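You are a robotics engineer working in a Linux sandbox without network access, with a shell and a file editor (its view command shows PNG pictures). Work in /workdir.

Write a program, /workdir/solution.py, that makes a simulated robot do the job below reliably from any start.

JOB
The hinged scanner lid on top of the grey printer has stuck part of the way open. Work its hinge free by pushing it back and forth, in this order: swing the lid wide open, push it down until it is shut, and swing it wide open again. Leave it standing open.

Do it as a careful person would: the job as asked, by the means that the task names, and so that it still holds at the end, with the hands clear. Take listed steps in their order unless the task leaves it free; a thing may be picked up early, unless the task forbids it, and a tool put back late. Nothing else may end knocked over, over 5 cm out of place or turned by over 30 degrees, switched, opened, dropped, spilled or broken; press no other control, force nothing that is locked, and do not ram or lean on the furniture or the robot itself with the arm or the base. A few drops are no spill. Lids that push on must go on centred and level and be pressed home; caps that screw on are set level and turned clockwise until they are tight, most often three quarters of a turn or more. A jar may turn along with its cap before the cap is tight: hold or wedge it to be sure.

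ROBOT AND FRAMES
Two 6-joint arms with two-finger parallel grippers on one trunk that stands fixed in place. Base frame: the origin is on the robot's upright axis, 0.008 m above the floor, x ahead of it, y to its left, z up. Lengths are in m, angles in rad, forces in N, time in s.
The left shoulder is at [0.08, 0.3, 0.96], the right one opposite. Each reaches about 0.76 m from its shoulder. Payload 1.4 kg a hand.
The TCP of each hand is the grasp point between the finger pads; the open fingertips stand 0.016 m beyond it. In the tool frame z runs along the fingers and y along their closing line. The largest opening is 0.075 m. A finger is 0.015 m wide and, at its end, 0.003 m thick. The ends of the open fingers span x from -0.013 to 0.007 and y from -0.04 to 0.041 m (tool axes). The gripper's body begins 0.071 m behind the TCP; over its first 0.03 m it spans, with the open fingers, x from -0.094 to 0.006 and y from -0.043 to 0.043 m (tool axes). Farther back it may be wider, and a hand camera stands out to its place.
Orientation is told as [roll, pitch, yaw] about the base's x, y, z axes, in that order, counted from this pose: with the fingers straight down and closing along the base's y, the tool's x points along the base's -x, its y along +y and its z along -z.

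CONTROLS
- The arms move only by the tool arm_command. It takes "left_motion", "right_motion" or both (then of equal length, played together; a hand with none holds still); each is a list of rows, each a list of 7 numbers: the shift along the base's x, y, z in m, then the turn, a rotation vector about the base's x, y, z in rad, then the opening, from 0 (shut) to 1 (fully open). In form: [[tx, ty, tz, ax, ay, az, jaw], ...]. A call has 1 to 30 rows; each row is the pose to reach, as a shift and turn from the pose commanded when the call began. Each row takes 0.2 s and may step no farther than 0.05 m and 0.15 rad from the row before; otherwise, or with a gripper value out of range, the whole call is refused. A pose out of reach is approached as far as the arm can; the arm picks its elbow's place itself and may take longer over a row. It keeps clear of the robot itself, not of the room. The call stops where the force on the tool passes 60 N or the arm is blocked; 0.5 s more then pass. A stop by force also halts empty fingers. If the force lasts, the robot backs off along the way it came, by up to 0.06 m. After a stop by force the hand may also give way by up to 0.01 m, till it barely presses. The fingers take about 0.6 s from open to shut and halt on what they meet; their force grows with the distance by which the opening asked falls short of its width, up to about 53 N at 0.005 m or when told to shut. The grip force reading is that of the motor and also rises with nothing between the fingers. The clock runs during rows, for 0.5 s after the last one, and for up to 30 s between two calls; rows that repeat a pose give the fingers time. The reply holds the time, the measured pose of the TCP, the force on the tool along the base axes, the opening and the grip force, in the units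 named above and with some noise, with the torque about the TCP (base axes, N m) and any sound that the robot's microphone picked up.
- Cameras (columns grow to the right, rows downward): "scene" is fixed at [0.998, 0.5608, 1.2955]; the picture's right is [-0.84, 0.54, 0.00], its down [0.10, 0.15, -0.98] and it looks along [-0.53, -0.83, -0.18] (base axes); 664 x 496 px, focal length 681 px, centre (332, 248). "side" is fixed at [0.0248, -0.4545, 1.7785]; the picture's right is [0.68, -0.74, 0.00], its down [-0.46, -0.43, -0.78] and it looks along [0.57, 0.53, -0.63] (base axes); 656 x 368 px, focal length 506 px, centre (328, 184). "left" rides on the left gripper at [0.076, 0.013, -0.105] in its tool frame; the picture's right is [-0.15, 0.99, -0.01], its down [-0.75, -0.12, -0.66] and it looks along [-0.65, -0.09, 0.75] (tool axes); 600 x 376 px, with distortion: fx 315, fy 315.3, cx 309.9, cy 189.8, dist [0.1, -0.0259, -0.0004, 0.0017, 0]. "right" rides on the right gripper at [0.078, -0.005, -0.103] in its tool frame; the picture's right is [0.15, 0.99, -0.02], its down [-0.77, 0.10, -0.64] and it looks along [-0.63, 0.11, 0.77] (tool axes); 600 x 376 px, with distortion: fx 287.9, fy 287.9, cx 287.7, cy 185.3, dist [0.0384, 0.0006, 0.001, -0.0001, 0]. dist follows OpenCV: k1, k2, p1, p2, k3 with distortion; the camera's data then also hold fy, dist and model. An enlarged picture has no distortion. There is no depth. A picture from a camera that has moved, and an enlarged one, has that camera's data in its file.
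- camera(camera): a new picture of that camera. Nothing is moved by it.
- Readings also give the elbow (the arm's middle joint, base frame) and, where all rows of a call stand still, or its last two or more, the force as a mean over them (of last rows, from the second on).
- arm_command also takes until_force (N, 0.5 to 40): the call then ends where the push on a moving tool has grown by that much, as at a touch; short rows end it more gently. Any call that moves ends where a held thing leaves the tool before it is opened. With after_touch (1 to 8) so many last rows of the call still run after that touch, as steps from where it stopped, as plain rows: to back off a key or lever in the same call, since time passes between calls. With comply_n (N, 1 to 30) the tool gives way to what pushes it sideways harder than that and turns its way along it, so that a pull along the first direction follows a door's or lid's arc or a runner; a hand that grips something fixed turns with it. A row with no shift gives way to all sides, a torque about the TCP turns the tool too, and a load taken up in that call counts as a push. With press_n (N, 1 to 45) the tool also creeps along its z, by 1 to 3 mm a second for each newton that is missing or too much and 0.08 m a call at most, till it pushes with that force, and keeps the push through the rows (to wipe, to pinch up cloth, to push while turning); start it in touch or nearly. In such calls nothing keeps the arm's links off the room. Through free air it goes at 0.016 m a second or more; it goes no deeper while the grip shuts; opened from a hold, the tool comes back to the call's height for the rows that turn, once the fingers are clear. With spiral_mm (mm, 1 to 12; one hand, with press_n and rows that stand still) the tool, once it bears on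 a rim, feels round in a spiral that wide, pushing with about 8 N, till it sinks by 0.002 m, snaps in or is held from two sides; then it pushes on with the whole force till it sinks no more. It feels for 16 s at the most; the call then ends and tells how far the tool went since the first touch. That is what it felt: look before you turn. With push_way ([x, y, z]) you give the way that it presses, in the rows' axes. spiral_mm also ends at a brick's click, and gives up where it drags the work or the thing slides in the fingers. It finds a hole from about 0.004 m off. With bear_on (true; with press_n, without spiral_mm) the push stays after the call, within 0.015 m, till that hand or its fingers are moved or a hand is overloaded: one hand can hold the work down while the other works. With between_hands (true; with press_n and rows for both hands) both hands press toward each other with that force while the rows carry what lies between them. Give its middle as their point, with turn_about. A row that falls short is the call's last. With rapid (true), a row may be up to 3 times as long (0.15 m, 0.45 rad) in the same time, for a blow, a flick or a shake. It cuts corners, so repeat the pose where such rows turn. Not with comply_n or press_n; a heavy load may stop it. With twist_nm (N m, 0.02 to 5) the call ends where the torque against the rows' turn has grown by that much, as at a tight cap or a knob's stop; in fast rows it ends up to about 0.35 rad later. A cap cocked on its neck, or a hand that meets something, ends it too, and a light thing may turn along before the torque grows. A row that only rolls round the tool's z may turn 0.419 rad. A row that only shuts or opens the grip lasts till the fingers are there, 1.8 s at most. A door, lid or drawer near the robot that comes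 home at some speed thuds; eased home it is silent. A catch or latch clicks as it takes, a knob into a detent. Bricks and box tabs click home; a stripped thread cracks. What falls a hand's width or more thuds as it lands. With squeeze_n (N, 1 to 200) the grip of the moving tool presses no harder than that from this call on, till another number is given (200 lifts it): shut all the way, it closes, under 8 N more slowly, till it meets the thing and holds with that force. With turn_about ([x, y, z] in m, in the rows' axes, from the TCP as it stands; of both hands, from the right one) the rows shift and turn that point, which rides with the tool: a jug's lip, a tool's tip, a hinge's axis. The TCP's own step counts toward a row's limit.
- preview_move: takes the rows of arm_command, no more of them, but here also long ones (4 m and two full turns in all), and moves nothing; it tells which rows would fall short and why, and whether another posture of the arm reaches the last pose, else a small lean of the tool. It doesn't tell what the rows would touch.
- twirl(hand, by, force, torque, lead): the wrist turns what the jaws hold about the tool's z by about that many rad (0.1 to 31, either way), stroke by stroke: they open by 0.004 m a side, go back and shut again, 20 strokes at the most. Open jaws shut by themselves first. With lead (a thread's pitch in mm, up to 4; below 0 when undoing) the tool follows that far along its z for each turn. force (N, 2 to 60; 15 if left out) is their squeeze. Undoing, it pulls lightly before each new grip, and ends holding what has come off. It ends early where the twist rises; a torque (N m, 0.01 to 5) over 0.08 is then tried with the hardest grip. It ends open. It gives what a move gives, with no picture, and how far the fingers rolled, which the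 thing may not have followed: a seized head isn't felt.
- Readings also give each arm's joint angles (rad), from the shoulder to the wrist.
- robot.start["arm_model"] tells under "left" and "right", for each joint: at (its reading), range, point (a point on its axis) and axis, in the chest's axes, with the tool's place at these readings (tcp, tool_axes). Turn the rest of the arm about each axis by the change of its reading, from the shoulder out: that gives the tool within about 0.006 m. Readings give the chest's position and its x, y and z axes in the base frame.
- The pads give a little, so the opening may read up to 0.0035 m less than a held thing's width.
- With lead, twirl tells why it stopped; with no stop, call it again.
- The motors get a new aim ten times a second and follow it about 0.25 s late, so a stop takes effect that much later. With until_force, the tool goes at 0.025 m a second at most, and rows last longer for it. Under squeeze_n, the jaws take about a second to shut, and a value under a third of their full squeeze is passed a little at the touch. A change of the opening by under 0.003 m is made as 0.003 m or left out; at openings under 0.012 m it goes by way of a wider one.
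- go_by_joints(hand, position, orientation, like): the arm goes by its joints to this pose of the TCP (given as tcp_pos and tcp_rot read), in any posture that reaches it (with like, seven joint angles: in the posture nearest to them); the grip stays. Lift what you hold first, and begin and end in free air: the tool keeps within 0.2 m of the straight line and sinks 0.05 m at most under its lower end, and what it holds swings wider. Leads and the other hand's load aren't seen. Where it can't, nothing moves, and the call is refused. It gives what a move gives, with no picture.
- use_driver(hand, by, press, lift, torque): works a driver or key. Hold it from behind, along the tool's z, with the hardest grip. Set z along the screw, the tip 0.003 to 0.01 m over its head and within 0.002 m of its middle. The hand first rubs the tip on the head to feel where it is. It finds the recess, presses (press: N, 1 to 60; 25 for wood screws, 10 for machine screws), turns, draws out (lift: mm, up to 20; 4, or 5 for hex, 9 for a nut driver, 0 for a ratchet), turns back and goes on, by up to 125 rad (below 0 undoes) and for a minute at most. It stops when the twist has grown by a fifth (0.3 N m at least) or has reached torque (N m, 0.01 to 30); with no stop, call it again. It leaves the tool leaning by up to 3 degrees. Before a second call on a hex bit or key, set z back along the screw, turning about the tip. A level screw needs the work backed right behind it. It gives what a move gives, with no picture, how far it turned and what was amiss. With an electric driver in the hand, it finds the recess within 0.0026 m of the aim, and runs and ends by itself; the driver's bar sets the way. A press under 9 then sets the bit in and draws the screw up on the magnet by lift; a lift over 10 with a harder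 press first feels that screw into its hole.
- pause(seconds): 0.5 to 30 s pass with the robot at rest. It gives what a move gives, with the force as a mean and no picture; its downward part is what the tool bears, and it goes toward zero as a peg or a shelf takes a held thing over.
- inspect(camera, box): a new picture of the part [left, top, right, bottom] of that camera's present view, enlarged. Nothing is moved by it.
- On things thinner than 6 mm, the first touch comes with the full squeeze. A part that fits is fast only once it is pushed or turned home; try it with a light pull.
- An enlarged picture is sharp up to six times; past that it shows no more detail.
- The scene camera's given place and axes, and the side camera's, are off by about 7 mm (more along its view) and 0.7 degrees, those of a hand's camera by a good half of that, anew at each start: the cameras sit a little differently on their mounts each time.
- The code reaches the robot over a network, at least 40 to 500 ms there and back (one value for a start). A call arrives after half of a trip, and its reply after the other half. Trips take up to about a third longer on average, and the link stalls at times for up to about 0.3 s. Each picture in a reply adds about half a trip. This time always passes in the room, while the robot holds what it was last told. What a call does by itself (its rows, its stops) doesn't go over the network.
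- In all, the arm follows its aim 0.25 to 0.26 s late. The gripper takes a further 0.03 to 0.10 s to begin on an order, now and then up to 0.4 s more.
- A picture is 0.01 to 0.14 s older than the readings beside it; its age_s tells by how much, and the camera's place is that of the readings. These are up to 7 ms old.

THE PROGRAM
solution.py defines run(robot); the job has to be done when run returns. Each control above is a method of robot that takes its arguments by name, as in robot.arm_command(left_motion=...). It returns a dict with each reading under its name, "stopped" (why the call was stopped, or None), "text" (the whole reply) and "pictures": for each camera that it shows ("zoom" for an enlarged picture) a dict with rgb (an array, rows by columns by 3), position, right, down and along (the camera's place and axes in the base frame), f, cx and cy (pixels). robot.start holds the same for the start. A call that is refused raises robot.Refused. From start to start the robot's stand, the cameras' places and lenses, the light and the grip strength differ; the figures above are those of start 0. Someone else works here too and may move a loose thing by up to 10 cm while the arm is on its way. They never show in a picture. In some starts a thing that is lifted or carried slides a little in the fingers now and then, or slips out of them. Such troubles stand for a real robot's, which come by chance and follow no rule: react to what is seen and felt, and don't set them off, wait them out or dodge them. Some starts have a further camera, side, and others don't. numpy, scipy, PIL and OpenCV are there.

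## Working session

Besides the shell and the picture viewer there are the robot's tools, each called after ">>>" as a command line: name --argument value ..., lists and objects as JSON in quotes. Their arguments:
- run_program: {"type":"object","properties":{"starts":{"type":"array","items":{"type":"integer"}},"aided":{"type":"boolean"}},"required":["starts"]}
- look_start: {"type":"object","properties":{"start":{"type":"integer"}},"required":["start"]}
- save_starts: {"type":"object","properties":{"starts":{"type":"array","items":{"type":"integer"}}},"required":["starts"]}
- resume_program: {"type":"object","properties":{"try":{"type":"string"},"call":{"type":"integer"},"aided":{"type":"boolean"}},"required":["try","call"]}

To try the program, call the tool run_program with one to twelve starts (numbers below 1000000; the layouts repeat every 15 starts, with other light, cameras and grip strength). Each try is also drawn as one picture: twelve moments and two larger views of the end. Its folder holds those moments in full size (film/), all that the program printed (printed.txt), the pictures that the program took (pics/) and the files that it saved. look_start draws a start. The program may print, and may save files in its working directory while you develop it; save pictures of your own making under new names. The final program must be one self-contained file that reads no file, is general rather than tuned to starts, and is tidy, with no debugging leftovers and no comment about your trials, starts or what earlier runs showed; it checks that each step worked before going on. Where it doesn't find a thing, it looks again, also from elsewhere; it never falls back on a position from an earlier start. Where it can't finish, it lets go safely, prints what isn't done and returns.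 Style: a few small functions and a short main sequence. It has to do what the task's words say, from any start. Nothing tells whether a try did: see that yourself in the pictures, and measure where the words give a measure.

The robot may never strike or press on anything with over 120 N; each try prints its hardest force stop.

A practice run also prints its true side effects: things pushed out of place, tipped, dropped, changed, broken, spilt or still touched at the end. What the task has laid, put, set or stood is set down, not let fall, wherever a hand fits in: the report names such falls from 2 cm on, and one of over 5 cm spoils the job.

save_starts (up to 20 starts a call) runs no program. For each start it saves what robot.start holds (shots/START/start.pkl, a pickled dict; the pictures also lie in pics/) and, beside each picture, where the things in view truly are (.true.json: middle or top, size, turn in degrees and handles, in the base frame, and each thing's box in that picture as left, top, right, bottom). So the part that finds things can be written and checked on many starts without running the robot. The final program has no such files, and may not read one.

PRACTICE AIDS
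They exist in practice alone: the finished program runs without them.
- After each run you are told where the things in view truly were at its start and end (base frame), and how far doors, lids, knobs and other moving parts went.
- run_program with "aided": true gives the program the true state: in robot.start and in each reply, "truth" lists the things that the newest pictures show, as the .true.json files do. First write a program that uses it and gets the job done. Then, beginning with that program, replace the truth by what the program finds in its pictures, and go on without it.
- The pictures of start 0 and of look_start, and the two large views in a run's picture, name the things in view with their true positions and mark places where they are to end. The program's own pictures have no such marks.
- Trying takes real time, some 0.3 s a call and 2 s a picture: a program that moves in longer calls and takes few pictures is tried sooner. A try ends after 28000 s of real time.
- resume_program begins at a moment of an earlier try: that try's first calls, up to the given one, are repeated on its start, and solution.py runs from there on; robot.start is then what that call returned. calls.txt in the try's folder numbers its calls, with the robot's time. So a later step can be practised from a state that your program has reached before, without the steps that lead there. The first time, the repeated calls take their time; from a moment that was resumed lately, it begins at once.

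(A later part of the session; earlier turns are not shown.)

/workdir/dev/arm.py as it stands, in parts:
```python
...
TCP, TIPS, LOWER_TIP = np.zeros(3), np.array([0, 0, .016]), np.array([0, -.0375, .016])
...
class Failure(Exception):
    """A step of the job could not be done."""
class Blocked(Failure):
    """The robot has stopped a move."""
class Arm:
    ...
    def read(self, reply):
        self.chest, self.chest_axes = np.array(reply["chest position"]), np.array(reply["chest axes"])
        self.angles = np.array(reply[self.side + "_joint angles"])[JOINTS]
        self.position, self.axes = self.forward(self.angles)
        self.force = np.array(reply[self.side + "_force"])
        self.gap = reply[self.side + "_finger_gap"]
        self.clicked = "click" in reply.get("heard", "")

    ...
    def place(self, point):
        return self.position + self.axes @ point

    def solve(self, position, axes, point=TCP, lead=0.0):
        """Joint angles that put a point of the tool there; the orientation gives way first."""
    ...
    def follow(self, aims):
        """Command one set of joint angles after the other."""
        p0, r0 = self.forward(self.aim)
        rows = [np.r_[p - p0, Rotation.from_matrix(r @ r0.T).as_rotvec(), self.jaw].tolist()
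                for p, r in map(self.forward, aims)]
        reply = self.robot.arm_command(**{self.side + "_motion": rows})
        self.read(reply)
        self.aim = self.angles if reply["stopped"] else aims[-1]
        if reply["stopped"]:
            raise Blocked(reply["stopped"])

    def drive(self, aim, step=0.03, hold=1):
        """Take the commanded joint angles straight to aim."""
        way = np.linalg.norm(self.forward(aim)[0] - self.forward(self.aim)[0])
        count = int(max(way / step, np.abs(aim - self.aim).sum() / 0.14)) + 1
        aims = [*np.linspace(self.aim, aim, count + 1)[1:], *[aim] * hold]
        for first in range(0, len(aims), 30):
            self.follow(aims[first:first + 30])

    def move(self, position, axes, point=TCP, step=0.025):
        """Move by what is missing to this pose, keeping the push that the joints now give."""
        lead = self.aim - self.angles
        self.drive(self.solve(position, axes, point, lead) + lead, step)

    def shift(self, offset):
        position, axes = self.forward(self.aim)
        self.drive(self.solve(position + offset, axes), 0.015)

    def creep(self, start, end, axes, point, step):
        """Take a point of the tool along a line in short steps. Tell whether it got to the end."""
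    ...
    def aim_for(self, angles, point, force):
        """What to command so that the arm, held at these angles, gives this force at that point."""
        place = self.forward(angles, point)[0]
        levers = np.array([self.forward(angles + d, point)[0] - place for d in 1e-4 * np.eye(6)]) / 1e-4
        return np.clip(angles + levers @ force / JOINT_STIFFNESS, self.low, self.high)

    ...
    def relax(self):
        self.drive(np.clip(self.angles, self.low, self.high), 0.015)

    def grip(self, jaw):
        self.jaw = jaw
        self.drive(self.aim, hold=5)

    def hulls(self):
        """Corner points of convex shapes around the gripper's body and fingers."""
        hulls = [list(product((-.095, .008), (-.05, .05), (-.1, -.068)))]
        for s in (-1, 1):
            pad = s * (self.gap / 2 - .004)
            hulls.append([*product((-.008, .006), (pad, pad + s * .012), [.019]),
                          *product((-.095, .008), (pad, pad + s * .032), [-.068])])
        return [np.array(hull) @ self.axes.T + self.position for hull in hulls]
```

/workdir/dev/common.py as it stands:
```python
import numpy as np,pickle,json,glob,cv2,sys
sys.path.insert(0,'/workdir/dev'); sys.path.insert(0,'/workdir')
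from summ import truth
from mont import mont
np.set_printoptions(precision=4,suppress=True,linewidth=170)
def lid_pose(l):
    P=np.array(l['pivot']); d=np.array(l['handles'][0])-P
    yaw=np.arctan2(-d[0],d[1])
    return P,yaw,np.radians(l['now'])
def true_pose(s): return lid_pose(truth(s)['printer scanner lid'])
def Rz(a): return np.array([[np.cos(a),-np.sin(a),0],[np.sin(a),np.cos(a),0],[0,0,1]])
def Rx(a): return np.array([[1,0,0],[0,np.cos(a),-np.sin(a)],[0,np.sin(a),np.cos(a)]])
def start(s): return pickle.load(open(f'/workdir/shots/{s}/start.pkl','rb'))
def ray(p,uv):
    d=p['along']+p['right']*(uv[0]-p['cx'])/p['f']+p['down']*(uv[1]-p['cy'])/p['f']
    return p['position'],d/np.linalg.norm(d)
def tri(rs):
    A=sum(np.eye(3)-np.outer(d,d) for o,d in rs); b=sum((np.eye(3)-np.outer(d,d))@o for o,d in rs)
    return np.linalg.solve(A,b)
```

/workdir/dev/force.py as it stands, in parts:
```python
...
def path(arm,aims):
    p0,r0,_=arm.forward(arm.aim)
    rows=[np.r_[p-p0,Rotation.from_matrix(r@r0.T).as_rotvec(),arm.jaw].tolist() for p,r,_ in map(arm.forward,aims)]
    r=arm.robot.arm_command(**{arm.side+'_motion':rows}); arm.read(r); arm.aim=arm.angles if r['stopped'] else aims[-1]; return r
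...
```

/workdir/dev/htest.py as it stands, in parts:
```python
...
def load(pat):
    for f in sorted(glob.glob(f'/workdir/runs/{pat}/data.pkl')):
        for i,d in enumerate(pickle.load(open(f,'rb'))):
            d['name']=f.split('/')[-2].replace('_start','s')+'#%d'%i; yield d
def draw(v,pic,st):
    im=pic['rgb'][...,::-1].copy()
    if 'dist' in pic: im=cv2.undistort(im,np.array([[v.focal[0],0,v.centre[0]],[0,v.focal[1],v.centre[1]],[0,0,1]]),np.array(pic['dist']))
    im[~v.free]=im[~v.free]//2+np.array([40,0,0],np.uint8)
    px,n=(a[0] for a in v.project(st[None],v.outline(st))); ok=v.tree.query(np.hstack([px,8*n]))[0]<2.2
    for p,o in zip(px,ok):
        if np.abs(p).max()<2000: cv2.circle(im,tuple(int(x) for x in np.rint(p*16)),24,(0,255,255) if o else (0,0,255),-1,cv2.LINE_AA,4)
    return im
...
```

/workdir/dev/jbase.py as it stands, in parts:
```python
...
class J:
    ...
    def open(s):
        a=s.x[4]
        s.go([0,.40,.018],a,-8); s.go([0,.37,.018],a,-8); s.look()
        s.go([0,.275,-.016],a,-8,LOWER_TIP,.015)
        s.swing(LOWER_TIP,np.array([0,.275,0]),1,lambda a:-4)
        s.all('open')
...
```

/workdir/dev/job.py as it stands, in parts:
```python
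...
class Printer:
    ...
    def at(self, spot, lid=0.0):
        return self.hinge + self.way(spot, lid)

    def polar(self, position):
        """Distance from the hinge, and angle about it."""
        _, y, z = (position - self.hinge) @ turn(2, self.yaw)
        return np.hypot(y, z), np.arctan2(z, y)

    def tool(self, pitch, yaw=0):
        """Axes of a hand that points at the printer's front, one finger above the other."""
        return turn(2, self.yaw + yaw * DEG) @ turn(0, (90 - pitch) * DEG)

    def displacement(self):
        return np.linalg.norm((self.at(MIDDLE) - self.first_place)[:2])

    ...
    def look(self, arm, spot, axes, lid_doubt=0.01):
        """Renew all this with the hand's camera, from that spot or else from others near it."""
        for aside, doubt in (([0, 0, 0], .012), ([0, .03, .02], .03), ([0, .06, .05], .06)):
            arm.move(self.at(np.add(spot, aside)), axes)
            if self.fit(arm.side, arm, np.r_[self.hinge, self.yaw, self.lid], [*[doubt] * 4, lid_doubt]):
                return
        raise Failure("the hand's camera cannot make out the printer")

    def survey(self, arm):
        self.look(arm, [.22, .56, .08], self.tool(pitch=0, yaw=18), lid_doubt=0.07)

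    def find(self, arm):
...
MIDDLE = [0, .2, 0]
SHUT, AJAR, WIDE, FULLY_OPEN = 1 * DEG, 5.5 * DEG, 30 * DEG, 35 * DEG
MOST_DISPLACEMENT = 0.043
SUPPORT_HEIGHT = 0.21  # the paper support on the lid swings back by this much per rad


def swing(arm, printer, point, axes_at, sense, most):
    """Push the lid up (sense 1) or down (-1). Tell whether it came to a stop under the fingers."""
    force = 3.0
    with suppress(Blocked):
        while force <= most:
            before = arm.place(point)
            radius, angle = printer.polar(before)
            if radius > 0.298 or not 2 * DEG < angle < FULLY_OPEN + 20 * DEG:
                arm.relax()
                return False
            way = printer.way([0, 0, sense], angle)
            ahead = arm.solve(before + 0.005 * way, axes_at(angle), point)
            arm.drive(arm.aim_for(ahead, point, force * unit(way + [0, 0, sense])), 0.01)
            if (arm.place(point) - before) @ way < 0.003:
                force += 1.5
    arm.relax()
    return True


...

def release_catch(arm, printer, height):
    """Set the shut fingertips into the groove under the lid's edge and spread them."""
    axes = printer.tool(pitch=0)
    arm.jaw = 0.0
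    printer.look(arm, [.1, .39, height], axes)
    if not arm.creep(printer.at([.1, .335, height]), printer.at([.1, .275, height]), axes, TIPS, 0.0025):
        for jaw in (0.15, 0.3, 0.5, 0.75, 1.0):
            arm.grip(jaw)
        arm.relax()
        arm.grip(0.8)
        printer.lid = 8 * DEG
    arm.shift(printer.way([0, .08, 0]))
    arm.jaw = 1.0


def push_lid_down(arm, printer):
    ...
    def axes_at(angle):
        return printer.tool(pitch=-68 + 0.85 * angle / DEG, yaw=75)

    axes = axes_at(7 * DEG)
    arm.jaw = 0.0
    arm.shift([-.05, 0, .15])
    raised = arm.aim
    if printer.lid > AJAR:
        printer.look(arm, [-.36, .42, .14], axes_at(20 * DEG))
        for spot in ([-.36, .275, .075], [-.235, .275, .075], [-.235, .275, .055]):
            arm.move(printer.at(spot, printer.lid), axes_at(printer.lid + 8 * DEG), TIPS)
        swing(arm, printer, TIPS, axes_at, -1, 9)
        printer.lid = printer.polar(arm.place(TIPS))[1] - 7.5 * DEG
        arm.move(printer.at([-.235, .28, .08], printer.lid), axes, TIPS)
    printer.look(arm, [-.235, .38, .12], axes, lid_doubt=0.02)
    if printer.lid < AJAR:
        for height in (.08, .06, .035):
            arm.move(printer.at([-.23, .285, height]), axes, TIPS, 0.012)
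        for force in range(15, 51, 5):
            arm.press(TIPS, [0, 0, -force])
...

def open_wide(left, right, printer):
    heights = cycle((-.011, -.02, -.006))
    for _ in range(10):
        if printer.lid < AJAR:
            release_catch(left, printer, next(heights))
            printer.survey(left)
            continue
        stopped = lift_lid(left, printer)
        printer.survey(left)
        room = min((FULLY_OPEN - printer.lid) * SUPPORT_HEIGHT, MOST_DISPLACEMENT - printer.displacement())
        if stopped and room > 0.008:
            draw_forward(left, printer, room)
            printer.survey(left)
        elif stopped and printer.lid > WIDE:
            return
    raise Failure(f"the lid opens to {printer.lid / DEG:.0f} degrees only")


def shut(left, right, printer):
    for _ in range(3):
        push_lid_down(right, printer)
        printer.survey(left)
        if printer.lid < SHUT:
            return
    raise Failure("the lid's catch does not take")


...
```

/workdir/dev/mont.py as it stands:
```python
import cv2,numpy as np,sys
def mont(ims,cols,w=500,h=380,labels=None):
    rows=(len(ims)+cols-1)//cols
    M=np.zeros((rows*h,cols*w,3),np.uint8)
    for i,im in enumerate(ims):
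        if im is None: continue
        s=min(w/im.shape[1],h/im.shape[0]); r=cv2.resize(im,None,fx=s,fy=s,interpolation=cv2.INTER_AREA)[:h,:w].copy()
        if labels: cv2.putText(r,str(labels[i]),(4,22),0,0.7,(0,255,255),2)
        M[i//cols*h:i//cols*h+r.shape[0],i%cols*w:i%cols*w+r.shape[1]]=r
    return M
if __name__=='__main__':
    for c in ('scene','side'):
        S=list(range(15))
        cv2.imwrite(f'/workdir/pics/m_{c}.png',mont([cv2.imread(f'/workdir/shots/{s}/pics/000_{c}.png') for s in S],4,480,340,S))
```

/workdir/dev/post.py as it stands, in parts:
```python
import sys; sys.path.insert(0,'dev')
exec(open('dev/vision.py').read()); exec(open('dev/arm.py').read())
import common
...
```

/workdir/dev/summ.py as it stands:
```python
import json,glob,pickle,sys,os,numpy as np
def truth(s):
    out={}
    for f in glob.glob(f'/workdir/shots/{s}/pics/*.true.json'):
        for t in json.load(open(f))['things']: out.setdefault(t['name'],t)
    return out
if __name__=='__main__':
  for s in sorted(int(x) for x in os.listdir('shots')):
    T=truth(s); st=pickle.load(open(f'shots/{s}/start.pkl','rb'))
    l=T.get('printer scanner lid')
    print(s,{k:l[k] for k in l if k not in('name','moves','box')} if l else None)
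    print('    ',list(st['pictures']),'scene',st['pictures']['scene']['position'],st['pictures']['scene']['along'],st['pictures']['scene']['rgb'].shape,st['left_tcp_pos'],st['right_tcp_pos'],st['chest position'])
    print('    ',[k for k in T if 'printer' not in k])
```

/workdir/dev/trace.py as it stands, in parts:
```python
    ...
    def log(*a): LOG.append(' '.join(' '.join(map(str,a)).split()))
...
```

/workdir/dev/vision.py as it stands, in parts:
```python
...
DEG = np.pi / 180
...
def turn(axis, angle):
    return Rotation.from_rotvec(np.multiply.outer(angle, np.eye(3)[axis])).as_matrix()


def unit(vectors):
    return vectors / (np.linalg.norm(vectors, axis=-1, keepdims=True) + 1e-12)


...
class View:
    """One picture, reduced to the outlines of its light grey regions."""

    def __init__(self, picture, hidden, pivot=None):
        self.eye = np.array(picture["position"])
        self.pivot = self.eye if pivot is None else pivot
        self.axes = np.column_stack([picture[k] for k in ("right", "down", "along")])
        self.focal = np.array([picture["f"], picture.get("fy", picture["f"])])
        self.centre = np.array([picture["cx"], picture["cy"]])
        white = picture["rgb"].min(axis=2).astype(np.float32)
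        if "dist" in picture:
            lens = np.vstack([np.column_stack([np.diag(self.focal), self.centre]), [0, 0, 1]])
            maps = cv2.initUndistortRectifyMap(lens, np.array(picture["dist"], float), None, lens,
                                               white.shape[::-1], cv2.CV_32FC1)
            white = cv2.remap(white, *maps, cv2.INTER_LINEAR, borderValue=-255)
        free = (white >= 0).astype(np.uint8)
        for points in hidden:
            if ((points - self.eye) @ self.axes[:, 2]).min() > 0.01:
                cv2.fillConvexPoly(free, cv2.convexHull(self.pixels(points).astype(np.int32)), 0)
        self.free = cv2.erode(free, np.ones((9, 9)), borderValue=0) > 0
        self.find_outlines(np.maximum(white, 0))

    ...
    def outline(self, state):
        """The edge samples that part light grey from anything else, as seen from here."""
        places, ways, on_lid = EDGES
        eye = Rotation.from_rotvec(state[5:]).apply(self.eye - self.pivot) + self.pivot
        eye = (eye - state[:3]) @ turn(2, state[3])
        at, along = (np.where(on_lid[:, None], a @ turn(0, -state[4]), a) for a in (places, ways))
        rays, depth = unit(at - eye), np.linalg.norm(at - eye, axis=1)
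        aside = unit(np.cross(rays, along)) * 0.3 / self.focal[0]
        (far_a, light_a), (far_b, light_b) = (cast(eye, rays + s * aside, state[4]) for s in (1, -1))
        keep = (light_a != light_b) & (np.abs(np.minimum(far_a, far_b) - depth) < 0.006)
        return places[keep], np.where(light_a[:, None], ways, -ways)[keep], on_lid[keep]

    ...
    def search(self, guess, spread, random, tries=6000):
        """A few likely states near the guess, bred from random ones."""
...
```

```bash
cd /workdir && cat > dev/ls2.py <<'EOF'
import sys,re,glob
for d in sorted(glob.glob('/workdir/runs/%s*'%sys.argv[1])):
    print('#',d.split('/')[-1],open(d+'/printed.txt').read().strip()[:200] if glob.glob(d+'/printed.txt') else ''); blk=[]
    def nums(l): return [float(x) for x in re.findall(r'-?\d+\.?\d*',l[l.index('['):])]
    def kind(l):
        for k in('swing','press:','creep','draw_forward/shift'):
            if k in l.split()[1]: return k if 'relax' not in l else ''
        return ''
    def flush():
        if blk:
            k=kind(blk[0]); N=[nums(l) for l in blk]
            if k=='swing':
                F=[float(re.search(r'swing:([\d.]+)',l)[1]) for l in blk]; mv=sorted({f for f,a,b in zip(F[1:],N,N[1:]) if abs(a[4]-b[4])>1})
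                print('   swing n%d'%len(N),'mv',mv,'r %.3f>%.3f a %.1f>%.1f u %.3f lag %.3f'%(N[0][3],N[-1][3],N[0][4],N[-1][4],N[-1][0],max(n[8] for n in N)),'CLICK'*any('CLICK' in l for l in blk))
            elif k=='creep': print('   creep n%d'%len(N),N[-1][:3],'Fv',max(n[6] for n in N))
            elif k=='press:': print('  ',blk[-1].split('/',1)[1])
            elif k and len(N)>1: print('   draw n%d'%len(N),N[0][:3],N[-1][:3],'F',min(n[6] for n in N),'gap',N[-1][9])
        blk.clear()
    for l in open(d+'/log.txt').read().splitlines():
        if l[0]!='.': flush(); print(l[:170]); continue
        if blk and kind(l)!=kind(blk[0]): flush()
        blk.append(l)
    flush()
EOF
python3 dev/ls2.py 025
```

```text
# 025_start2 
== fit 0 scene find q 0.69 lid 11.9 (11.5) chg [-11. -12. 3.] yaw 49.5 err [ 0.2 0.4 -0. ] t 15
== fit 1 left survey q 0.94 lid 11.8 (11.9) chg [ 15. -25. -18.] yaw 48.9 err [-3.1 -4.9 -2.4] t 2
== fit 2 left lift_lid q 0.87 lid 11.6 (11.8) chg [-4. -1. 1.] yaw 49.0 err [-3.8 -3.2 -2.4] t 2
   creep n17 [-0.0, 0.264, 0.041] Fv 10.0
   swing n16 mv [13.5] r 0.266>0.271 a 10.6>21.8 u -0.002 lag 0.231 
!! BLOCKED stopped in row 4 (left hand): the arm was blocked (hand on something outside); the commanded pose is now the measured one
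   swing n1 mv [] r 0.277>0.277 a 20.0>20.0 u -0.005 lag 0.000 
== lift_lid () -> True
== fit 3 left survey q 0.89 lid 21.1 (20.0) chg [ 4. 0. -1.] yaw 49.0 err [-3.3 -4.8 -2.5] disp 1.0 t 2
   creep n14 [0.02, 0.347, -0.106] Fv 5.0
   draw n13 [0.021, 0.348, -0.112] [0.012, 0.391, -0.113] F -29.0 gap 0.01
== draw_forward (np.float64(0.041984301805635046),) -> None
== fit 4 left survey q 0.73 lid 20.7 (21.1) chg [-11. 2. 2.] yaw 49.4 err [-3.1 -5.2 -2.9] disp 44.2 t 14
== fit 5 left lift_lid q 0.82 lid 20.8 (20.7) chg [-3. -4. -1.] yaw 49.6 err [-3.6 -3.4 -2.9] t 12
   creep n18 [0.0, 0.254, 0.082] Fv 7.0
   swing n14 mv [9.0] r 0.265>0.265 a 19.8>33.7 u -0.003 lag 0.204 
!! BLOCKED stopped in row 4 (left hand): the arm was blocked (hand on something outside); the commanded pose is now the measured one
   swing n1 mv [] r 0.266>0.266 a 30.3>30.3 u -0.011 lag 0.000 
== lift_lid () -> True
== fit 6 left survey q 0.92 lid 32.7 (31.9) chg [0. 4. 1.] yaw 49.9 err [-3.2 -4.7 -3.4] disp 44.6 t 2
== fit 7 right push_lid_down q 0.93 lid 33.3 (32.7) chg [-7. 17. 33.] yaw 50.0 err [ 2.1 1.6 -5.3] t 2
   swing n24 mv [4.5] r 0.266>0.264 a 41.4>8.3 u -0.240 lag 0.054 
== fit 8 right push_lid_down q 0.76 lid 2.2 (1.5) chg [ 1. 3. -5.] yaw 50.0 err [ 1.2 2.2 -5.5] t 10
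   press:25 [-0.227 0.286 0.036] r 0.288 a 7.1 [ 1. -1. 1.] lag 0.004 gap 0.000 CLICK
== push_lid_down () -> None
== fit 9 left survey q 0.95 lid -0.3 (2.2) chg [ 6. -19. -27.] yaw 49.7 err [-2.9 -5.2 -3.5] disp 45.2 t 2
== fit 10 left release_catch q 0.89 lid 0.1 (-0.3) chg [-1. -9. -4.] yaw 49.6 err [-4.1 -3.9 -3.3] t 2
   creep n15 [0.1, 0.304, -0.011] Fv 12.0
== release_catch (-0.011,) -> None
== fit 11 left survey q 0.94 lid 8.4 (8.0) chg [4. 5. 4.] yaw 49.5 err [-3.1 -5.1 -3.3] disp 41.2 t 2
== fit 12 left lift_lid q 0.84 lid 8.3 (8.4) chg [-4. -3. -1.] yaw 49.6 err [-3.7 -3.3 -3.3] t 9
   creep n18 [-0.001, 0.265, 0.024] Fv 7.0
   swing n16 mv [10.5] r 0.261>0.245 a 7.1>19.4 u 0.007 lag 0.205 
!! BLOCKED stopped in row 4 (left hand): the arm was blocked; the commanded pose is now the measured one
   swing n1 mv [] r 0.253>0.253 a 17.7>17.7 u -0.001 lag 0.000 
== lift_lid () -> True
== fit 13 left survey q 0.89 lid 16.0 (17.8) chg [11. -7. -1.] yaw 49.0 err [-3.1 -5. -2.9] disp 29.7 t 2
   creep n15 [0.021, 0.345, -0.106] Fv 4.0
   draw n9 [0.023, 0.346, -0.112] [0.019, 0.361, -0.114] F -27.0 gap 0.01
== draw_forward (np.float64(0.013262440500309981),) -> None
== fit 14 left survey q 0.89 lid 15.8 (16.0) chg [-6. 1. 0.] yaw 49.4 err [-2.9 -5.2 -3.3] disp 44.0 t 2
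== fit 15 left lift_lid q 0.88 lid 15.6 (15.8) chg [-2. -4. 1.] yaw 49.3 err [-3.5 -3.4 -3.1] t 1
   creep n18 [-0.0, 0.26, 0.055] Fv 8.0
   swing n11 mv [9.0] r 0.259>0.238 a 14.3>27.2 u 0.013 lag 0.117 
!! BLOCKED stopped in row 4 (left hand): the force on the tool passed its limit at 60 N (the readings are from after the stop); the commanded pose is now the measured one
   swing n1 mv [] r 0.237>0.237 a 26.4>26.4 u 0.007 lag 0.000 
== lift_lid () -> True
== fit 16 left survey q 0.91 lid 27.1 (26.3) chg [ 14. -14. -0.] yaw 48.5 err [-2.9 -5. -2.7] disp 25.5 t 2
   creep n15 [0.019, 0.346, -0.109] Fv 4.0
   draw n13 [0.02, 0.346, -0.112] [0.014, 0.369, -0.114] F -28.0 gap 0.011
== draw_forward (np.float64(0.017451612183199308),) -> None
== fit 17 left survey q 0.77 lid 26.6 (27.1) chg [-8. 6. 1.] yaw 48.9 err [-2.8 -5.1 -2.9] disp 48.5 t 11
== fit 18 left lift_lid q 0.79 lid 26.6 (26.6) chg [ 9. -3. -3.] yaw 48.7 err [-3. -4.6 -2.9] t 13
   creep n19 [0.001, 0.243, 0.109] Fv 10.0
   swing n14 mv [9.0] r 0.268>0.278 a 26.2>35.1 u -0.005 lag 0.199 
!! BLOCKED stopped in row 4 (left hand): the arm was blocked (hand on something outside); the commanded pose is now the measured one
   swing n1 mv [] r 0.281>0.281 a 33.8>33.8 u -0.009 lag 0.000 
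== lift_lid () -> True
== fit 19 left survey q 0.79 lid 33.5 (33.5) chg [-9. 4. 4.] yaw 49.1 err [-2.8 -5. -2.9] disp 49.6 t 11
# 025_start8 
== fit 0 scene find q 0.73 lid 13.5 (11.5) chg [-27. -43. 13.] yaw 49.4 err [ 0.3 -0.8 -0. ] t 16
== fit 1 left survey q 0.82 lid 13.7 (13.5) chg [-16. 9. 3.] yaw 49.8 err [0.1 2.7 2.8] t 12
== fit 2 left lift_lid q 0.74 lid 13.7 (13.7) chg [-5. 2. 2.] yaw 50.0 err [0.6 2.3 2.7] t 13
   creep n18 [0.001, 0.262, 0.048] Fv 10.0
   swing n14 mv [13.5] r 0.267>0.271 a 13.8>23.1 u 0.002 lag 0.235 
!! BLOCKED stopped in row 4 (left hand): the arm was blocked (hand on something outside); the commanded pose is now the measured one
   swing n1 mv [] r 0.279>0.279 a 21.5>21.5 u 0.000 lag 0.000 
== lift_lid () -> True
== fit 3 left survey q 0.92 lid 21.1 (21.1) chg [ 5. 0. -2.] yaw 49.9 err [0.3 2.5 2.5] disp 2.2 t 2
   creep n14 [0.02, 0.346, -0.106] Fv 5.0
   draw n14 [0.021, 0.346, -0.103] [0.019, 0.387, -0.102] F -19.0 gap 0.011
== draw_forward (np.float64(0.0407663972482311),) -> None
== fit 4 left survey q 0.93 lid 20.7 (21.1) chg [-4. -1. -0.] yaw 49.9 err [0. 2.7 2.8] disp 41.8 t 2
== fit 5 left lift_lid q 0.83 lid 20.8 (20.7) chg [-5. 1. 3.] yaw 50.0 err [0.8 2.5 2.7] t 11
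   creep n19 [0.001, 0.253, 0.08] Fv 9.0
   swing n13 mv [9.0] r 0.263>0.254 a 20.7>33.9 u 0.007 lag 0.187 
!! BLOCKED stopped in row 4 (left hand): the arm was blocked (hand on something outside); the commanded pose is now the measured one
   swing n1 mv [] r 0.254>0.254 a 30.9>30.9 u 0.002 lag 0.000 
== lift_lid () -> True
== fit 6 left survey q 0.94 lid 31.8 (32.1) chg [ 5. -1. -3.] yaw 49.9 err [0.2 2.7 2.7] disp 42.3 t 1
== fit 7 right push_lid_down q 0.93 lid 32.1 (31.8) chg [ 12. -3. -11.] yaw 49.7 err [ 0.4 -1.2 -0.5] t 2
   swing n24 mv [4.5] r 0.268>0.266 a 41.0>9.8 u -0.243 lag 0.054 
== fit 8 right push_lid_down q 0.82 lid 1.8 (2.7) chg [-2. -2. -2.] yaw 49.9 err [ 0.6 -0.8 -0.7] t 11
   press:20 [-0.228 0.286 0.04 ] r 0.289 a 8.1 [-3. 3. 1.] lag 0.008 gap 0.000 CLICK
== push_lid_down () -> None
== fit 9 left survey q 0.96 lid -0.2 (1.8) chg [-9. 4. 13.] yaw 50.0 err [0.1 2.7 3. ] disp 41.1 t 1
== fit 10 left release_catch q 0.90 lid 0.0 (-0.2) chg [-5. 2. -0.] yaw 50.1 err [1.4 2.3 3.2] t 2
   creep n18 [0.099, 0.297, -0.012] Fv 14.0
== release_catch (-0.011,) -> None
== fit 11 left survey q 0.90 lid 8.1 (8.0) chg [ 6. -1. -3.] yaw 50.0 err [0.6 2.7 2.9] disp 42.0 t 2
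== fit 12 left lift_lid q 0.89 lid 7.8 (8.1) chg [-1. 5. 5.] yaw 50.1 err [1.6 2. 2.9] t 1
   creep n17 [0.001, 0.265, 0.022] Fv 5.0
   swing n15 mv [12.0] r 0.263>0.262 a 8.4>34.3 u 0.006 lag 0.206 
!! BLOCKED stopped in row 4 (left hand): the arm was blocked (hand on something outside); the commanded pose is now the measured one
   swing n1 mv [] r 0.262>0.262 a 30.3>30.3 u 0.000 lag 0.000 
== lift_lid () -> True
== fit 13 left survey q 0.82 lid 31.0 (32.9) chg [ 2. -2. -6.] yaw 49.9 err [1.1 2.6 3. ] disp 45.2 t 12
```

```bash
cd /workdir && awk '/== fit 12/,/== fit 13/' runs/025_start2/log.txt | tail -22 | cut -d/ -f2-; awk '/== fit 15/,/== fit 16/' runs/025_start2/log.txt | tail -18| cut -d/ -f2-; ls runs/025_start2/film
```

```text
swing:4.5 [0.007 0.249 0.033] r 0.252 a 7.6 [-4. 12. -4.] lag 0.063 gap 0.075
swing:6.0 [0.007 0.246 0.033] r 0.249 a 7.7 [-8. 21. -5.] lag 0.084 gap 0.075
swing:7.5 [0.007 0.245 0.036] r 0.248 a 8.3 [-11. 28. -7.] lag 0.101 gap 0.075
swing:9.0 [0.008 0.244 0.038] r 0.246 a 8.8 [-9. 28. -8.] lag 0.121 gap 0.075
swing:10.5 [0.009 0.242 0.043] r 0.246 a 10.0 [-12. 33. -8.] lag 0.139 gap 0.075
swing:10.5 [0.009 0.241 0.046] r 0.245 a 10.8 [-11. 31. -9.] lag 0.141 gap 0.075
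swing:10.5 [0.009 0.239 0.051] r 0.244 a 12.0 [-9. 29. -9.] lag 0.140 gap 0.075
swing:10.5 [0.009 0.235 0.063] r 0.243 a 15.1 [-8. 26. -8.] lag 0.133 gap 0.075
swing:10.5 [0.008 0.234 0.069] r 0.244 a 16.3 [ -8. 31. -10.] lag 0.141 gap 0.075
swing:10.5 [0.008 0.234 0.071] r 0.244 a 16.9 [-10. 33. -11.] lag 0.144 gap 0.075
swing:12.0 [0.008 0.233 0.073] r 0.245 a 17.4 [-10. 33. -10.] lag 0.165 gap 0.075
swing:13.5 [0.007 0.232 0.077] r 0.245 a 18.3 [-10. 33. -5.] lag 0.183 gap 0.075
swing:13.5 [0.008 0.232 0.079] r 0.245 a 18.8 [ -9. 34. -10.] lag 0.185 gap 0.075
swing:15.0 [0.007 0.231 0.081] r 0.245 a 19.4 [-10. 33. -13.] lag 0.205 gap 0.075
!! BLOCKED stopped in row 4 (left hand): the arm was blocked; the commanded pose is now the measured one
swing:16.5 [-0.001 0.241 0.077] r 0.253 a 17.7 [-5. 15. -3.] lag 0.000 gap 0.075
swing:16.5/relax [0.002 0.237 0.076] r 0.249 a 17.8 [-0. 3. 2.] lag 0.003 gap 0.075
. lift_lid [0.01 0.238 0.062] r 0.246 a 14.7 [ 3. -6. -1.] lag 0.013 gap 0.075
shift [0.008 0.325 0.08 ] r 0.335 a 13.8 [ 2. -5. -1.] lag 0.014 gap 0.075
== lift_lid () -> True
look [0.221 0.538 0.077] r 0.543 a 8.1 [ 2. -1. -0.] lag 0.014 gap 0.075
== fit 13 left survey q 0.89 lid 16.0 (17.8) chg [11. -7. -1.] yaw 49.0 err [-3.1 -5. -2.9] disp 29.7 t 2
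swing:3.0 [0.009 0.243 0.062] r 0.251 a 14.2 [-5. 12. -3.] lag 0.047 gap 0.075
swing:4.5 [0.008 0.24 0.064] r 0.248 a 14.9 [-12. 29. -4.] lag 0.062 gap 0.075
swing:4.5 [0.009 0.237 0.067] r 0.246 a 15.8 [-9. 28. -5.] lag 0.062 gap 0.075
swing:4.5 [0.01 0.236 0.067] r 0.245 a 15.9 [-9. 27. -5.] lag 0.065 gap 0.075
swing:6.0 [0.01 0.234 0.071] r 0.245 a 16.8 [-10. 30. -4.] lag 0.082 gap 0.075
swing:6.0 [0.011 0.232 0.072] r 0.243 a 17.3 [-10. 29. -5.] lag 0.084 gap 0.075
swing:7.5 [0.011 0.23 0.075] r 0.242 a 18.2 [-9. 28. -7.] lag 0.103 gap 0.075
swing:7.5 [0.012 0.227 0.076] r 0.240 a 18.6 [-9. 29. -7.] lag 0.105 gap 0.075
swing:9.0 [0.013 0.222 0.087] r 0.238 a 21.4 [-7. 22. -9.] lag 0.117 gap 0.075
swing:9.0 [0.013 0.212 0.109] r 0.238 a 27.2 [-6. 19. -9.] lag 0.107 gap 0.075
!! BLOCKED stopped in row 4 (left hand): the force on the tool passed its limit at 60 N (the readings are from after the stop); the commanded pose is now the measured one
swing:9.0 [0.007 0.212 0.105] r 0.237 a 26.4 [-1. 5. -1.] lag 0.000 gap 0.074
swing:9.0/relax [0.008 0.212 0.105] r 0.237 a 26.3 [ 1. 2. -0.] lag 0.001 gap 0.074
. lift_lid [0.016 0.216 0.104] r 0.239 a 25.7 [ 4. -7. 1.] lag 0.013 gap 0.075
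shift [0.01 0.305 0.108] r 0.324 a 19.5 [ 3. -4. 0.] lag 0.007 gap 0.075
== lift_lid () -> True
look [0.222 0.541 0.08 ] r 0.547 a 8.4 [ 2. -4. -1.] lag 0.007 gap 0.075
== fit 16 left survey q 0.91 lid 27.1 (26.3) chg [ 14. -14. -0.] yaw 48.5 err [-2.9 -5. -2.7] disp 25.5 t 2
00_0s.png
01_33s.png
02_63s.png
03_86s.png
04_111s.png
05_157s.png
06_213s.png
07_269s.png
08_349s.png
09_434s.png
10_568s.png
11_678s.png
```

View /workdir/runs/025_start2/film.png

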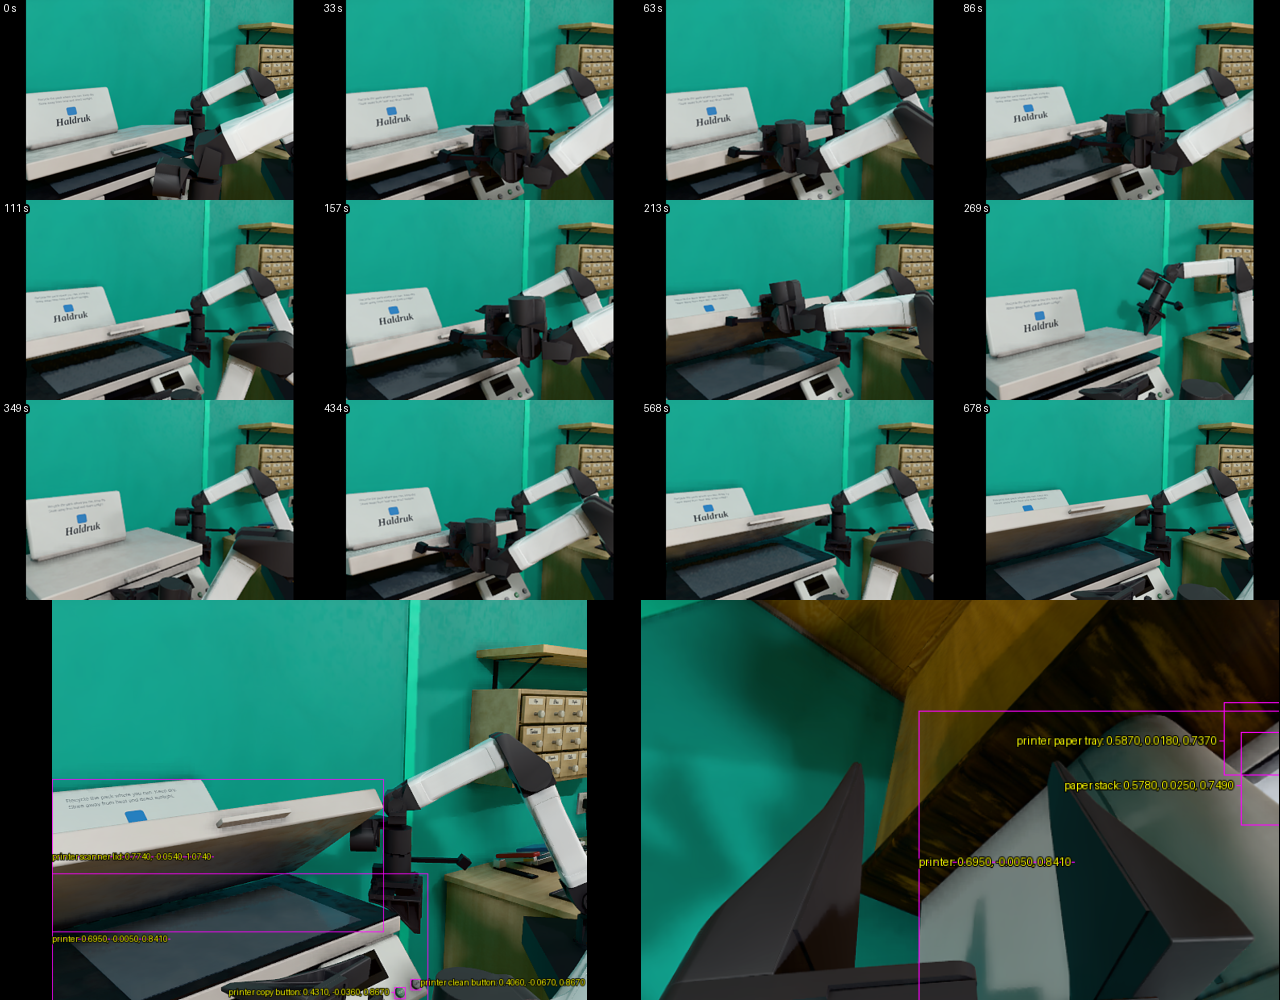

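```bash
cd /workdir && python3 - <<'EOF'
import sys; sys.path.insert(0,'dev')
from common import *
for s in (0,2,5):
    T=truth(s); P,y,a=true_pose(s); print(s,np.degrees(y))
    for k,t in T.items():
        m=np.array(t.get('middle',t.get('top')))
        print('  ',k,(m-P)@Rz(y),{q:v for q,v in t.items() if q in('turn','size','axis','way','turn_deg')}, [((np.array(h)-P)@Rz(y)) for h in t.get('handles',[])] if 'dresser' in k else '')
EOF
grep -n "go_by_joints" dev/*.py | head -3 | cut -c1-260
```

```text
0 41.84928358673226
dev/spy.py:13:    r=s.robot.go_by_joints(hand=arm.side,position=(arm.position+[0,0,dz]).tolist(),orientation=s.r[arm.side+'_tcp_rot'],like=s.r[arm.side+'_joint angles'])
dev/t1.py:3:    arm.read(robot.go_by_joints(hand='right',position=(arm.position+[0,0,.01]).tolist(),orientation=s['right_tcp_rot'],like=s['right_joint angles'])); arm.aim=arm.anglesTraceback (most recent call last):
  File "<stdin>", line 7, in <module>
TypeError: unsupported operand type(s) for -: 'NoneType' and 'float'
```

```bash
cd /workdir && python3 - <<'EOF'
import sys; sys.path.insert(0,'dev')
from common import *
print(truth(2).get('dresser top right drawer')); print(truth(2).get('printer'))
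for s in range(15):
    T=truth(s); P,y,a=true_pose(s); print(s,np.degrees(y).round(1),P,[(k[8:], ((np.array(h)-P)@Rz(y)).round(3)) for k,t in T.items() if 'dresser' in k for h in t.get('handles',[])])
EOF
```

```text
{'name': 'dresser top right drawer', 'centre': [0.535, -0.084, 0.593], 'handles': [[0.406, 0.028, 0.612]], 'moves': 'slides', 'axis': [-0.76, 0.65, 0.0], 'now': 0.0, 'shut_open': [0.0, 0.304], 'box': [281, 302, 369, 352]}
None
0 41.8 [ 0.86  -0.239  0.952] [('top right drawer', array([-0.161,  0.472, -0.351]))]
1 49.6 [ 0.886 -0.103  0.957] [('top right drawer', array([-0.161,  0.471, -0.351]))]
2 49.6 [ 0.869 -0.154  0.964] [('top right drawer', array([-0.161,  0.471, -0.352]))]
3 52.1 [ 0.898 -0.142  0.969] [('top right drawer', array([-0.162,  0.471, -0.352]))]
4 44.6 [ 0.872 -0.225  0.955] [('top right drawer', array([-0.16 ,  0.471, -0.351]))]
5 44.2 [ 0.872 -0.283  0.964] [('top right drawer', array([-0.161,  0.472, -0.351]))]
6 53.4 [ 0.895 -0.051  0.959] [('top right drawer', array([-0.161,  0.471, -0.352]))]
7 44.6 [ 0.856 -0.264  0.968] [('top right drawer', array([-0.161,  0.471, -0.351]))]
8 49.1 [ 0.863 -0.194  0.969] [('top right drawer', array([-0.16 ,  0.472, -0.352]))]
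9 53.5 [ 0.879 -0.109  0.953] [('top right drawer', array([-0.162,  0.471, -0.351]))]
10 51.9 [ 0.892 -0.131  0.969] [('top right drawer', array([-0.16 ,  0.472, -0.351]))]
11 45.7 [ 0.859 -0.247  0.952] [('top right drawer', array([-0.16 ,  0.471, -0.351]))]
12 48.3 [ 0.859 -0.181  0.962] [('top right drawer', array([-0.161,  0.471, -0.351]))]
13 53.1 [ 0.865 -0.115  0.954] [('top right drawer', array([-0.162,  0.471, -0.351]))]
14 52.8 [ 0.885 -0.101  0.956] [('top right drawer', array([-0.161,  0.472, -0.351]))]
```

```bash
cd /workdir && python3 - <<'EOF'
import sys; sys.path.insert(0,'dev')
from common import *
d=[]
for s in range(30):
    T=truth(s); P,y,a=true_pose(s); ax=T['dresser top right drawer']['axis']; d.append(np.degrees(np.arctan2(-ax[0],ax[1])-y))
    if 'printer' in T: print(s,(np.array(T['printer']['centre'])-P)@Rz(y),T['printer'].get('size'))
print(np.round(d,1),np.mean(d))
EOF
```

```text
[-0.5 -0.6 -0.1 -0.5 -0.4 -0.4 -0.3 -0.4 -0.4 -0.4 -0.8 -0.7 -0.5 -0.8 -0.4 -0.5 -0.6 -0.1 -0.5 -0.4 -0.4 -0.3 -0.4 -0.4 -0.4 -0.8 -0.7 -0.5 -0.8 -0.4] -0.4828805088536227
```

```bash
cd /workdir && cat > dev/sf.py <<'EOF'
from htest import *
ims=[];lab=[]
for a in sys.argv[1:]:
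    run,ix=a.split(':'); D=list(load(run))
    for i in ix.split(','):
        d=D[int(i)]; v=V.View(d['pic'],d['hidden'],d['pivot']); ims.append(draw(v,d['pic'],d['x'])); lab.append(d['name']+' %.2f'%d['q'])
cv2.imwrite('/workdir/pics/hfit.png',mont(ims,3,600,376,lab))
EOF
python3 dev/sf.py 025_start2:4,17,19,7,8,10 025_start8:2,13,8
```

```text
(no output)
```

View /workdir/pics/hfit.png

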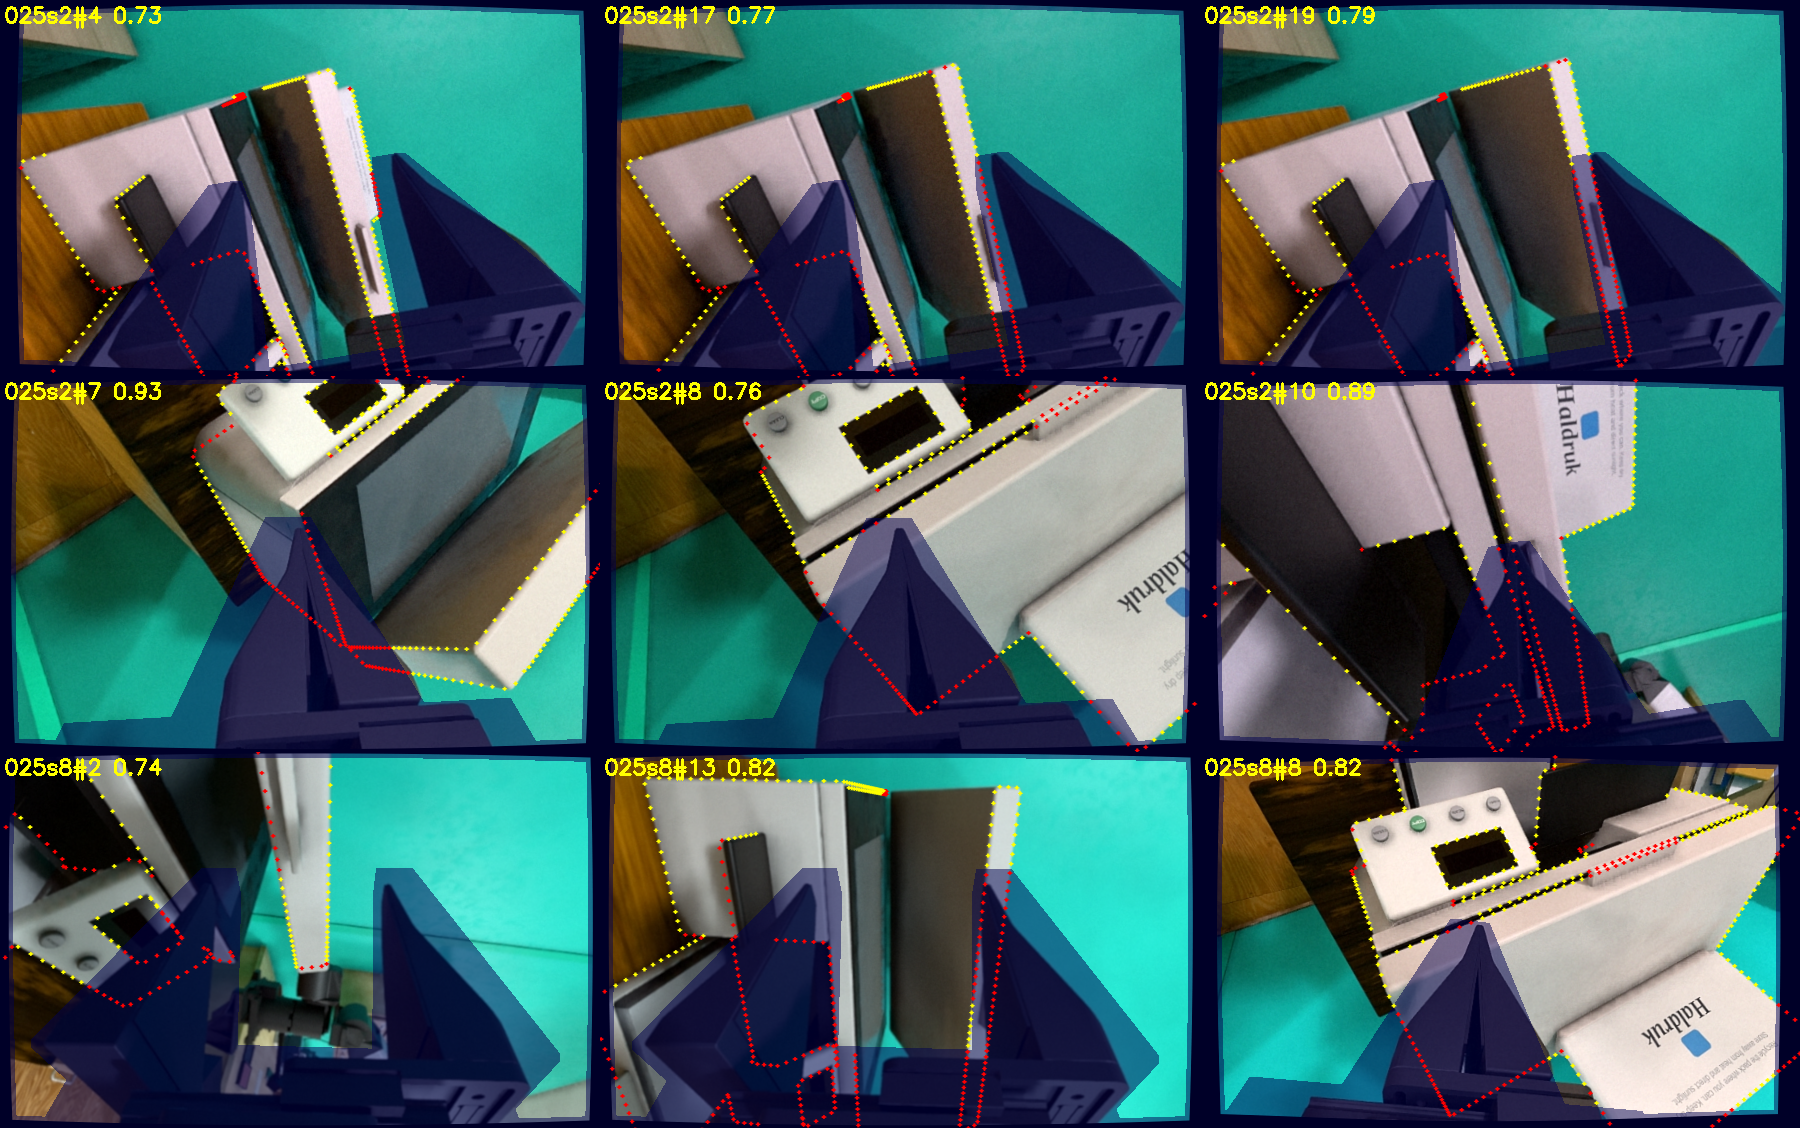

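```bash
cd /workdir/dev && python3 - <<'EOF'
def sub(f,*pairs):
    s=open(f).read()
    for a,b in pairs:
        assert s.count(a)==1,(f,a,s.count(a)); s=s.replace(a,b)
    open(f,'w').write(s)
sub('vision.py',('''        keep = (light_a != light_b) & (np.abs(np.minimum(far_a, far_b) - depth) < 0.006)
''','''        in_sight = np.abs(np.minimum(far_a, far_b) - depth) < 0.006
        keep = in_sight & (light_a != light_b) & (np.abs((rays * along).sum(axis=1)) < 0.95)
'''),('''    def __init__(self, picture, hidden, pivot=None):
        self.eye = np.array(picture["position"])
        self.pivot = self.eye if pivot is None else pivot
''','''    def __init__(self, picture, hidden, pivot):
        self.eye, self.pivot = np.array(picture["position"]), np.array(pivot)
'''))
sub('arm.py',('''        self.aim = self.angles if reply["stopped"] else aims[-1]
        if reply["stopped"]:
            raise Blocked(reply["stopped"])
''','''        self.aim = aims[-1]
        if reply["stopped"]:
            self.aim = self.angles  # a stop leaves the commanded pose unknown, so set it anew
            position, orientation, like = (reply[f"{self.side}_{k}"] for k in ("tcp_pos", "tcp_rot", "joint angles"))
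            self.read(self.robot.go_by_joints(hand=self.side, position=position, orientation=orientation, like=like))
            raise Blocked(reply["stopped"])
'''))
s=open('job.py').read()
a=s.index('def swing('); b=s.index('def release_catch(')
s=s[:a]+'''def swing(arm, printer, point, axes_at, goal, most):
    """Push the lid round towards that angle, with no more than that force.

    Tell whether it went as far as it would go before the fingers slid out of place."""
    force, in_place = 3.0, True
    sense = np.sign(goal - printer.lid)
    with suppress(Blocked):
        while force <= most:
            before = arm.place(point)
            radius, angle = printer.polar(before)
            in_place = 0.25 < radius < 0.298
            if not in_place or sense * (angle - goal) > 0:
                break
            way = printer.way([0, 0, sense], angle)
            ahead = arm.solve(before + 0.005 * way, axes_at(angle), point)
            arm.drive(arm.aim_for(ahead, point, force * unit(way + [0, 0, sense])), 0.01)
            if (arm.place(point) - before) @ way < 0.003:
                force += 1.5
    arm.relax()
    return in_place


def lift_lid(arm, printer):
    """Put the lower finger under the lid's edge and push it up. Tell whether it came to a stop."""
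    def under_lid(radius):
        return turn(0, printer.lid) @ [0, radius, -.014]

    axes, arm.jaw = printer.tool(pitch=-6, yaw=-22), 1.0
    printer.look(arm, under_lid(.38) + [0, .015, .04], axes)
    stopped = False
    if arm.creep(printer.at(under_lid(.345)), printer.at(under_lid(.27)), axes, LOWER_TIP, 0.005):
        stopped = swing(arm, printer, LOWER_TIP, lambda angle: axes, 38 * DEG, 18)
        printer.lid = printer.polar(arm.place(LOWER_TIP))[1]
        arm.move(arm.place(LOWER_TIP) + printer.way([0, .01, -.012]), axes, LOWER_TIP)
    arm.shift(printer.way([0, .09, .012]))
    return stopped


def draw_forward(arm, printer, distance):
    """Take the printer by its fixed output shelf and slide it away from the wall."""
    axes, arm.jaw, forward = printer.tool(pitch=-13), 1.0, printer.way([0, 1, 0])
    arm.move(printer.at([.04, .45, -.085]), axes)
    if arm.creep(printer.at([.04, .425, -.09]), printer.at([.04, .361, -.103]), axes, TCP, 0.005):
        arm.grip(0.0)
        arm.relax()
        start = arm.position
        for _ in range(40):
            pull = -arm.force @ forward
            missing = distance + pull / GRIP_STIFFNESS - (arm.position - start) @ forward
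            if missing < 0 or pull > 50 or not 0.007 < arm.gap < 0.02:
                break
            arm.shift(np.clip(missing / 2, 0.0015, 0.005) * forward)
        arm.relax()
        printer.hinge = printer.hinge + (arm.position - start) @ forward * forward
        arm.grip(1.0)
    arm.shift(printer.way([0, .08, .02]))


'''+s[b:]
a=s.index('def open_wide('); b=s.index('def shut(')
s=s[:a]+'''def open_wide(left, right, printer):
    heights, stopped = cycle((-.011, -.02, -.006)), False
    for _ in range(12):
        room = min((FULLY_OPEN - printer.lid) * SUPPORT_HEIGHT, MOST_DISPLACEMENT - printer.displacement())
        if printer.lid < AJAR:
            release_catch(left, printer, next(heights))
        elif stopped and room > 0.008:
            draw_forward(left, printer, room)
            stopped = False
        elif stopped and printer.lid > WIDE:
            return
        else:
            stopped = lift_lid(left, printer)
        printer.survey(left)
    raise Failure(f"the lid opens to {printer.lid / DEG:.0f} degrees only")


'''+s[b:]
s+='''        for arm in (left, right):
            with suppress(Failure, robot.Refused):
                arm.let_go()
'''
open('job.py','w').write(s)
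sub('job.py',('swing(arm, printer, TIPS, axes_at, -1, 9)','swing(arm, printer, TIPS, axes_at, 5 * DEG, 9)'),
('''        return np.linalg.norm((self.at(MIDDLE) - self.first_place)[:2])''','''        return max((self.at(MIDDLE) - self.first_place) @ self.way([0, 1, 0]), 0)'''),
('''    def survey(self, arm):
''','''    def survey(self, arm):
        arm.jaw = 0.0
'''),('''    arm.shift(printer.way([0, .08, 0]))
    arm.jaw = 1.0
''','''    arm.shift(printer.way([0, .08, 0]))
'''),('MOST_DISPLACEMENT = 0.043\n','MOST_DISPLACEMENT = 0.044\nGRIP_STIFFNESS = 1e4  # N / m\n'))
sub('arm.py',('''    def hulls(self):''','''    def let_go(self):
        if not np.allclose(self.aim, self.home):
            self.relax()
            self.grip(1.0)
            self.shift(-0.1 * self.axes[:, 2])

    def hulls(self):'''))
EOF
cd .. && cat dev/vision.py dev/arm.py dev/job.py dev/trace.py > solution.py && python3 -c "import solution"
```

```text
(no output)
```

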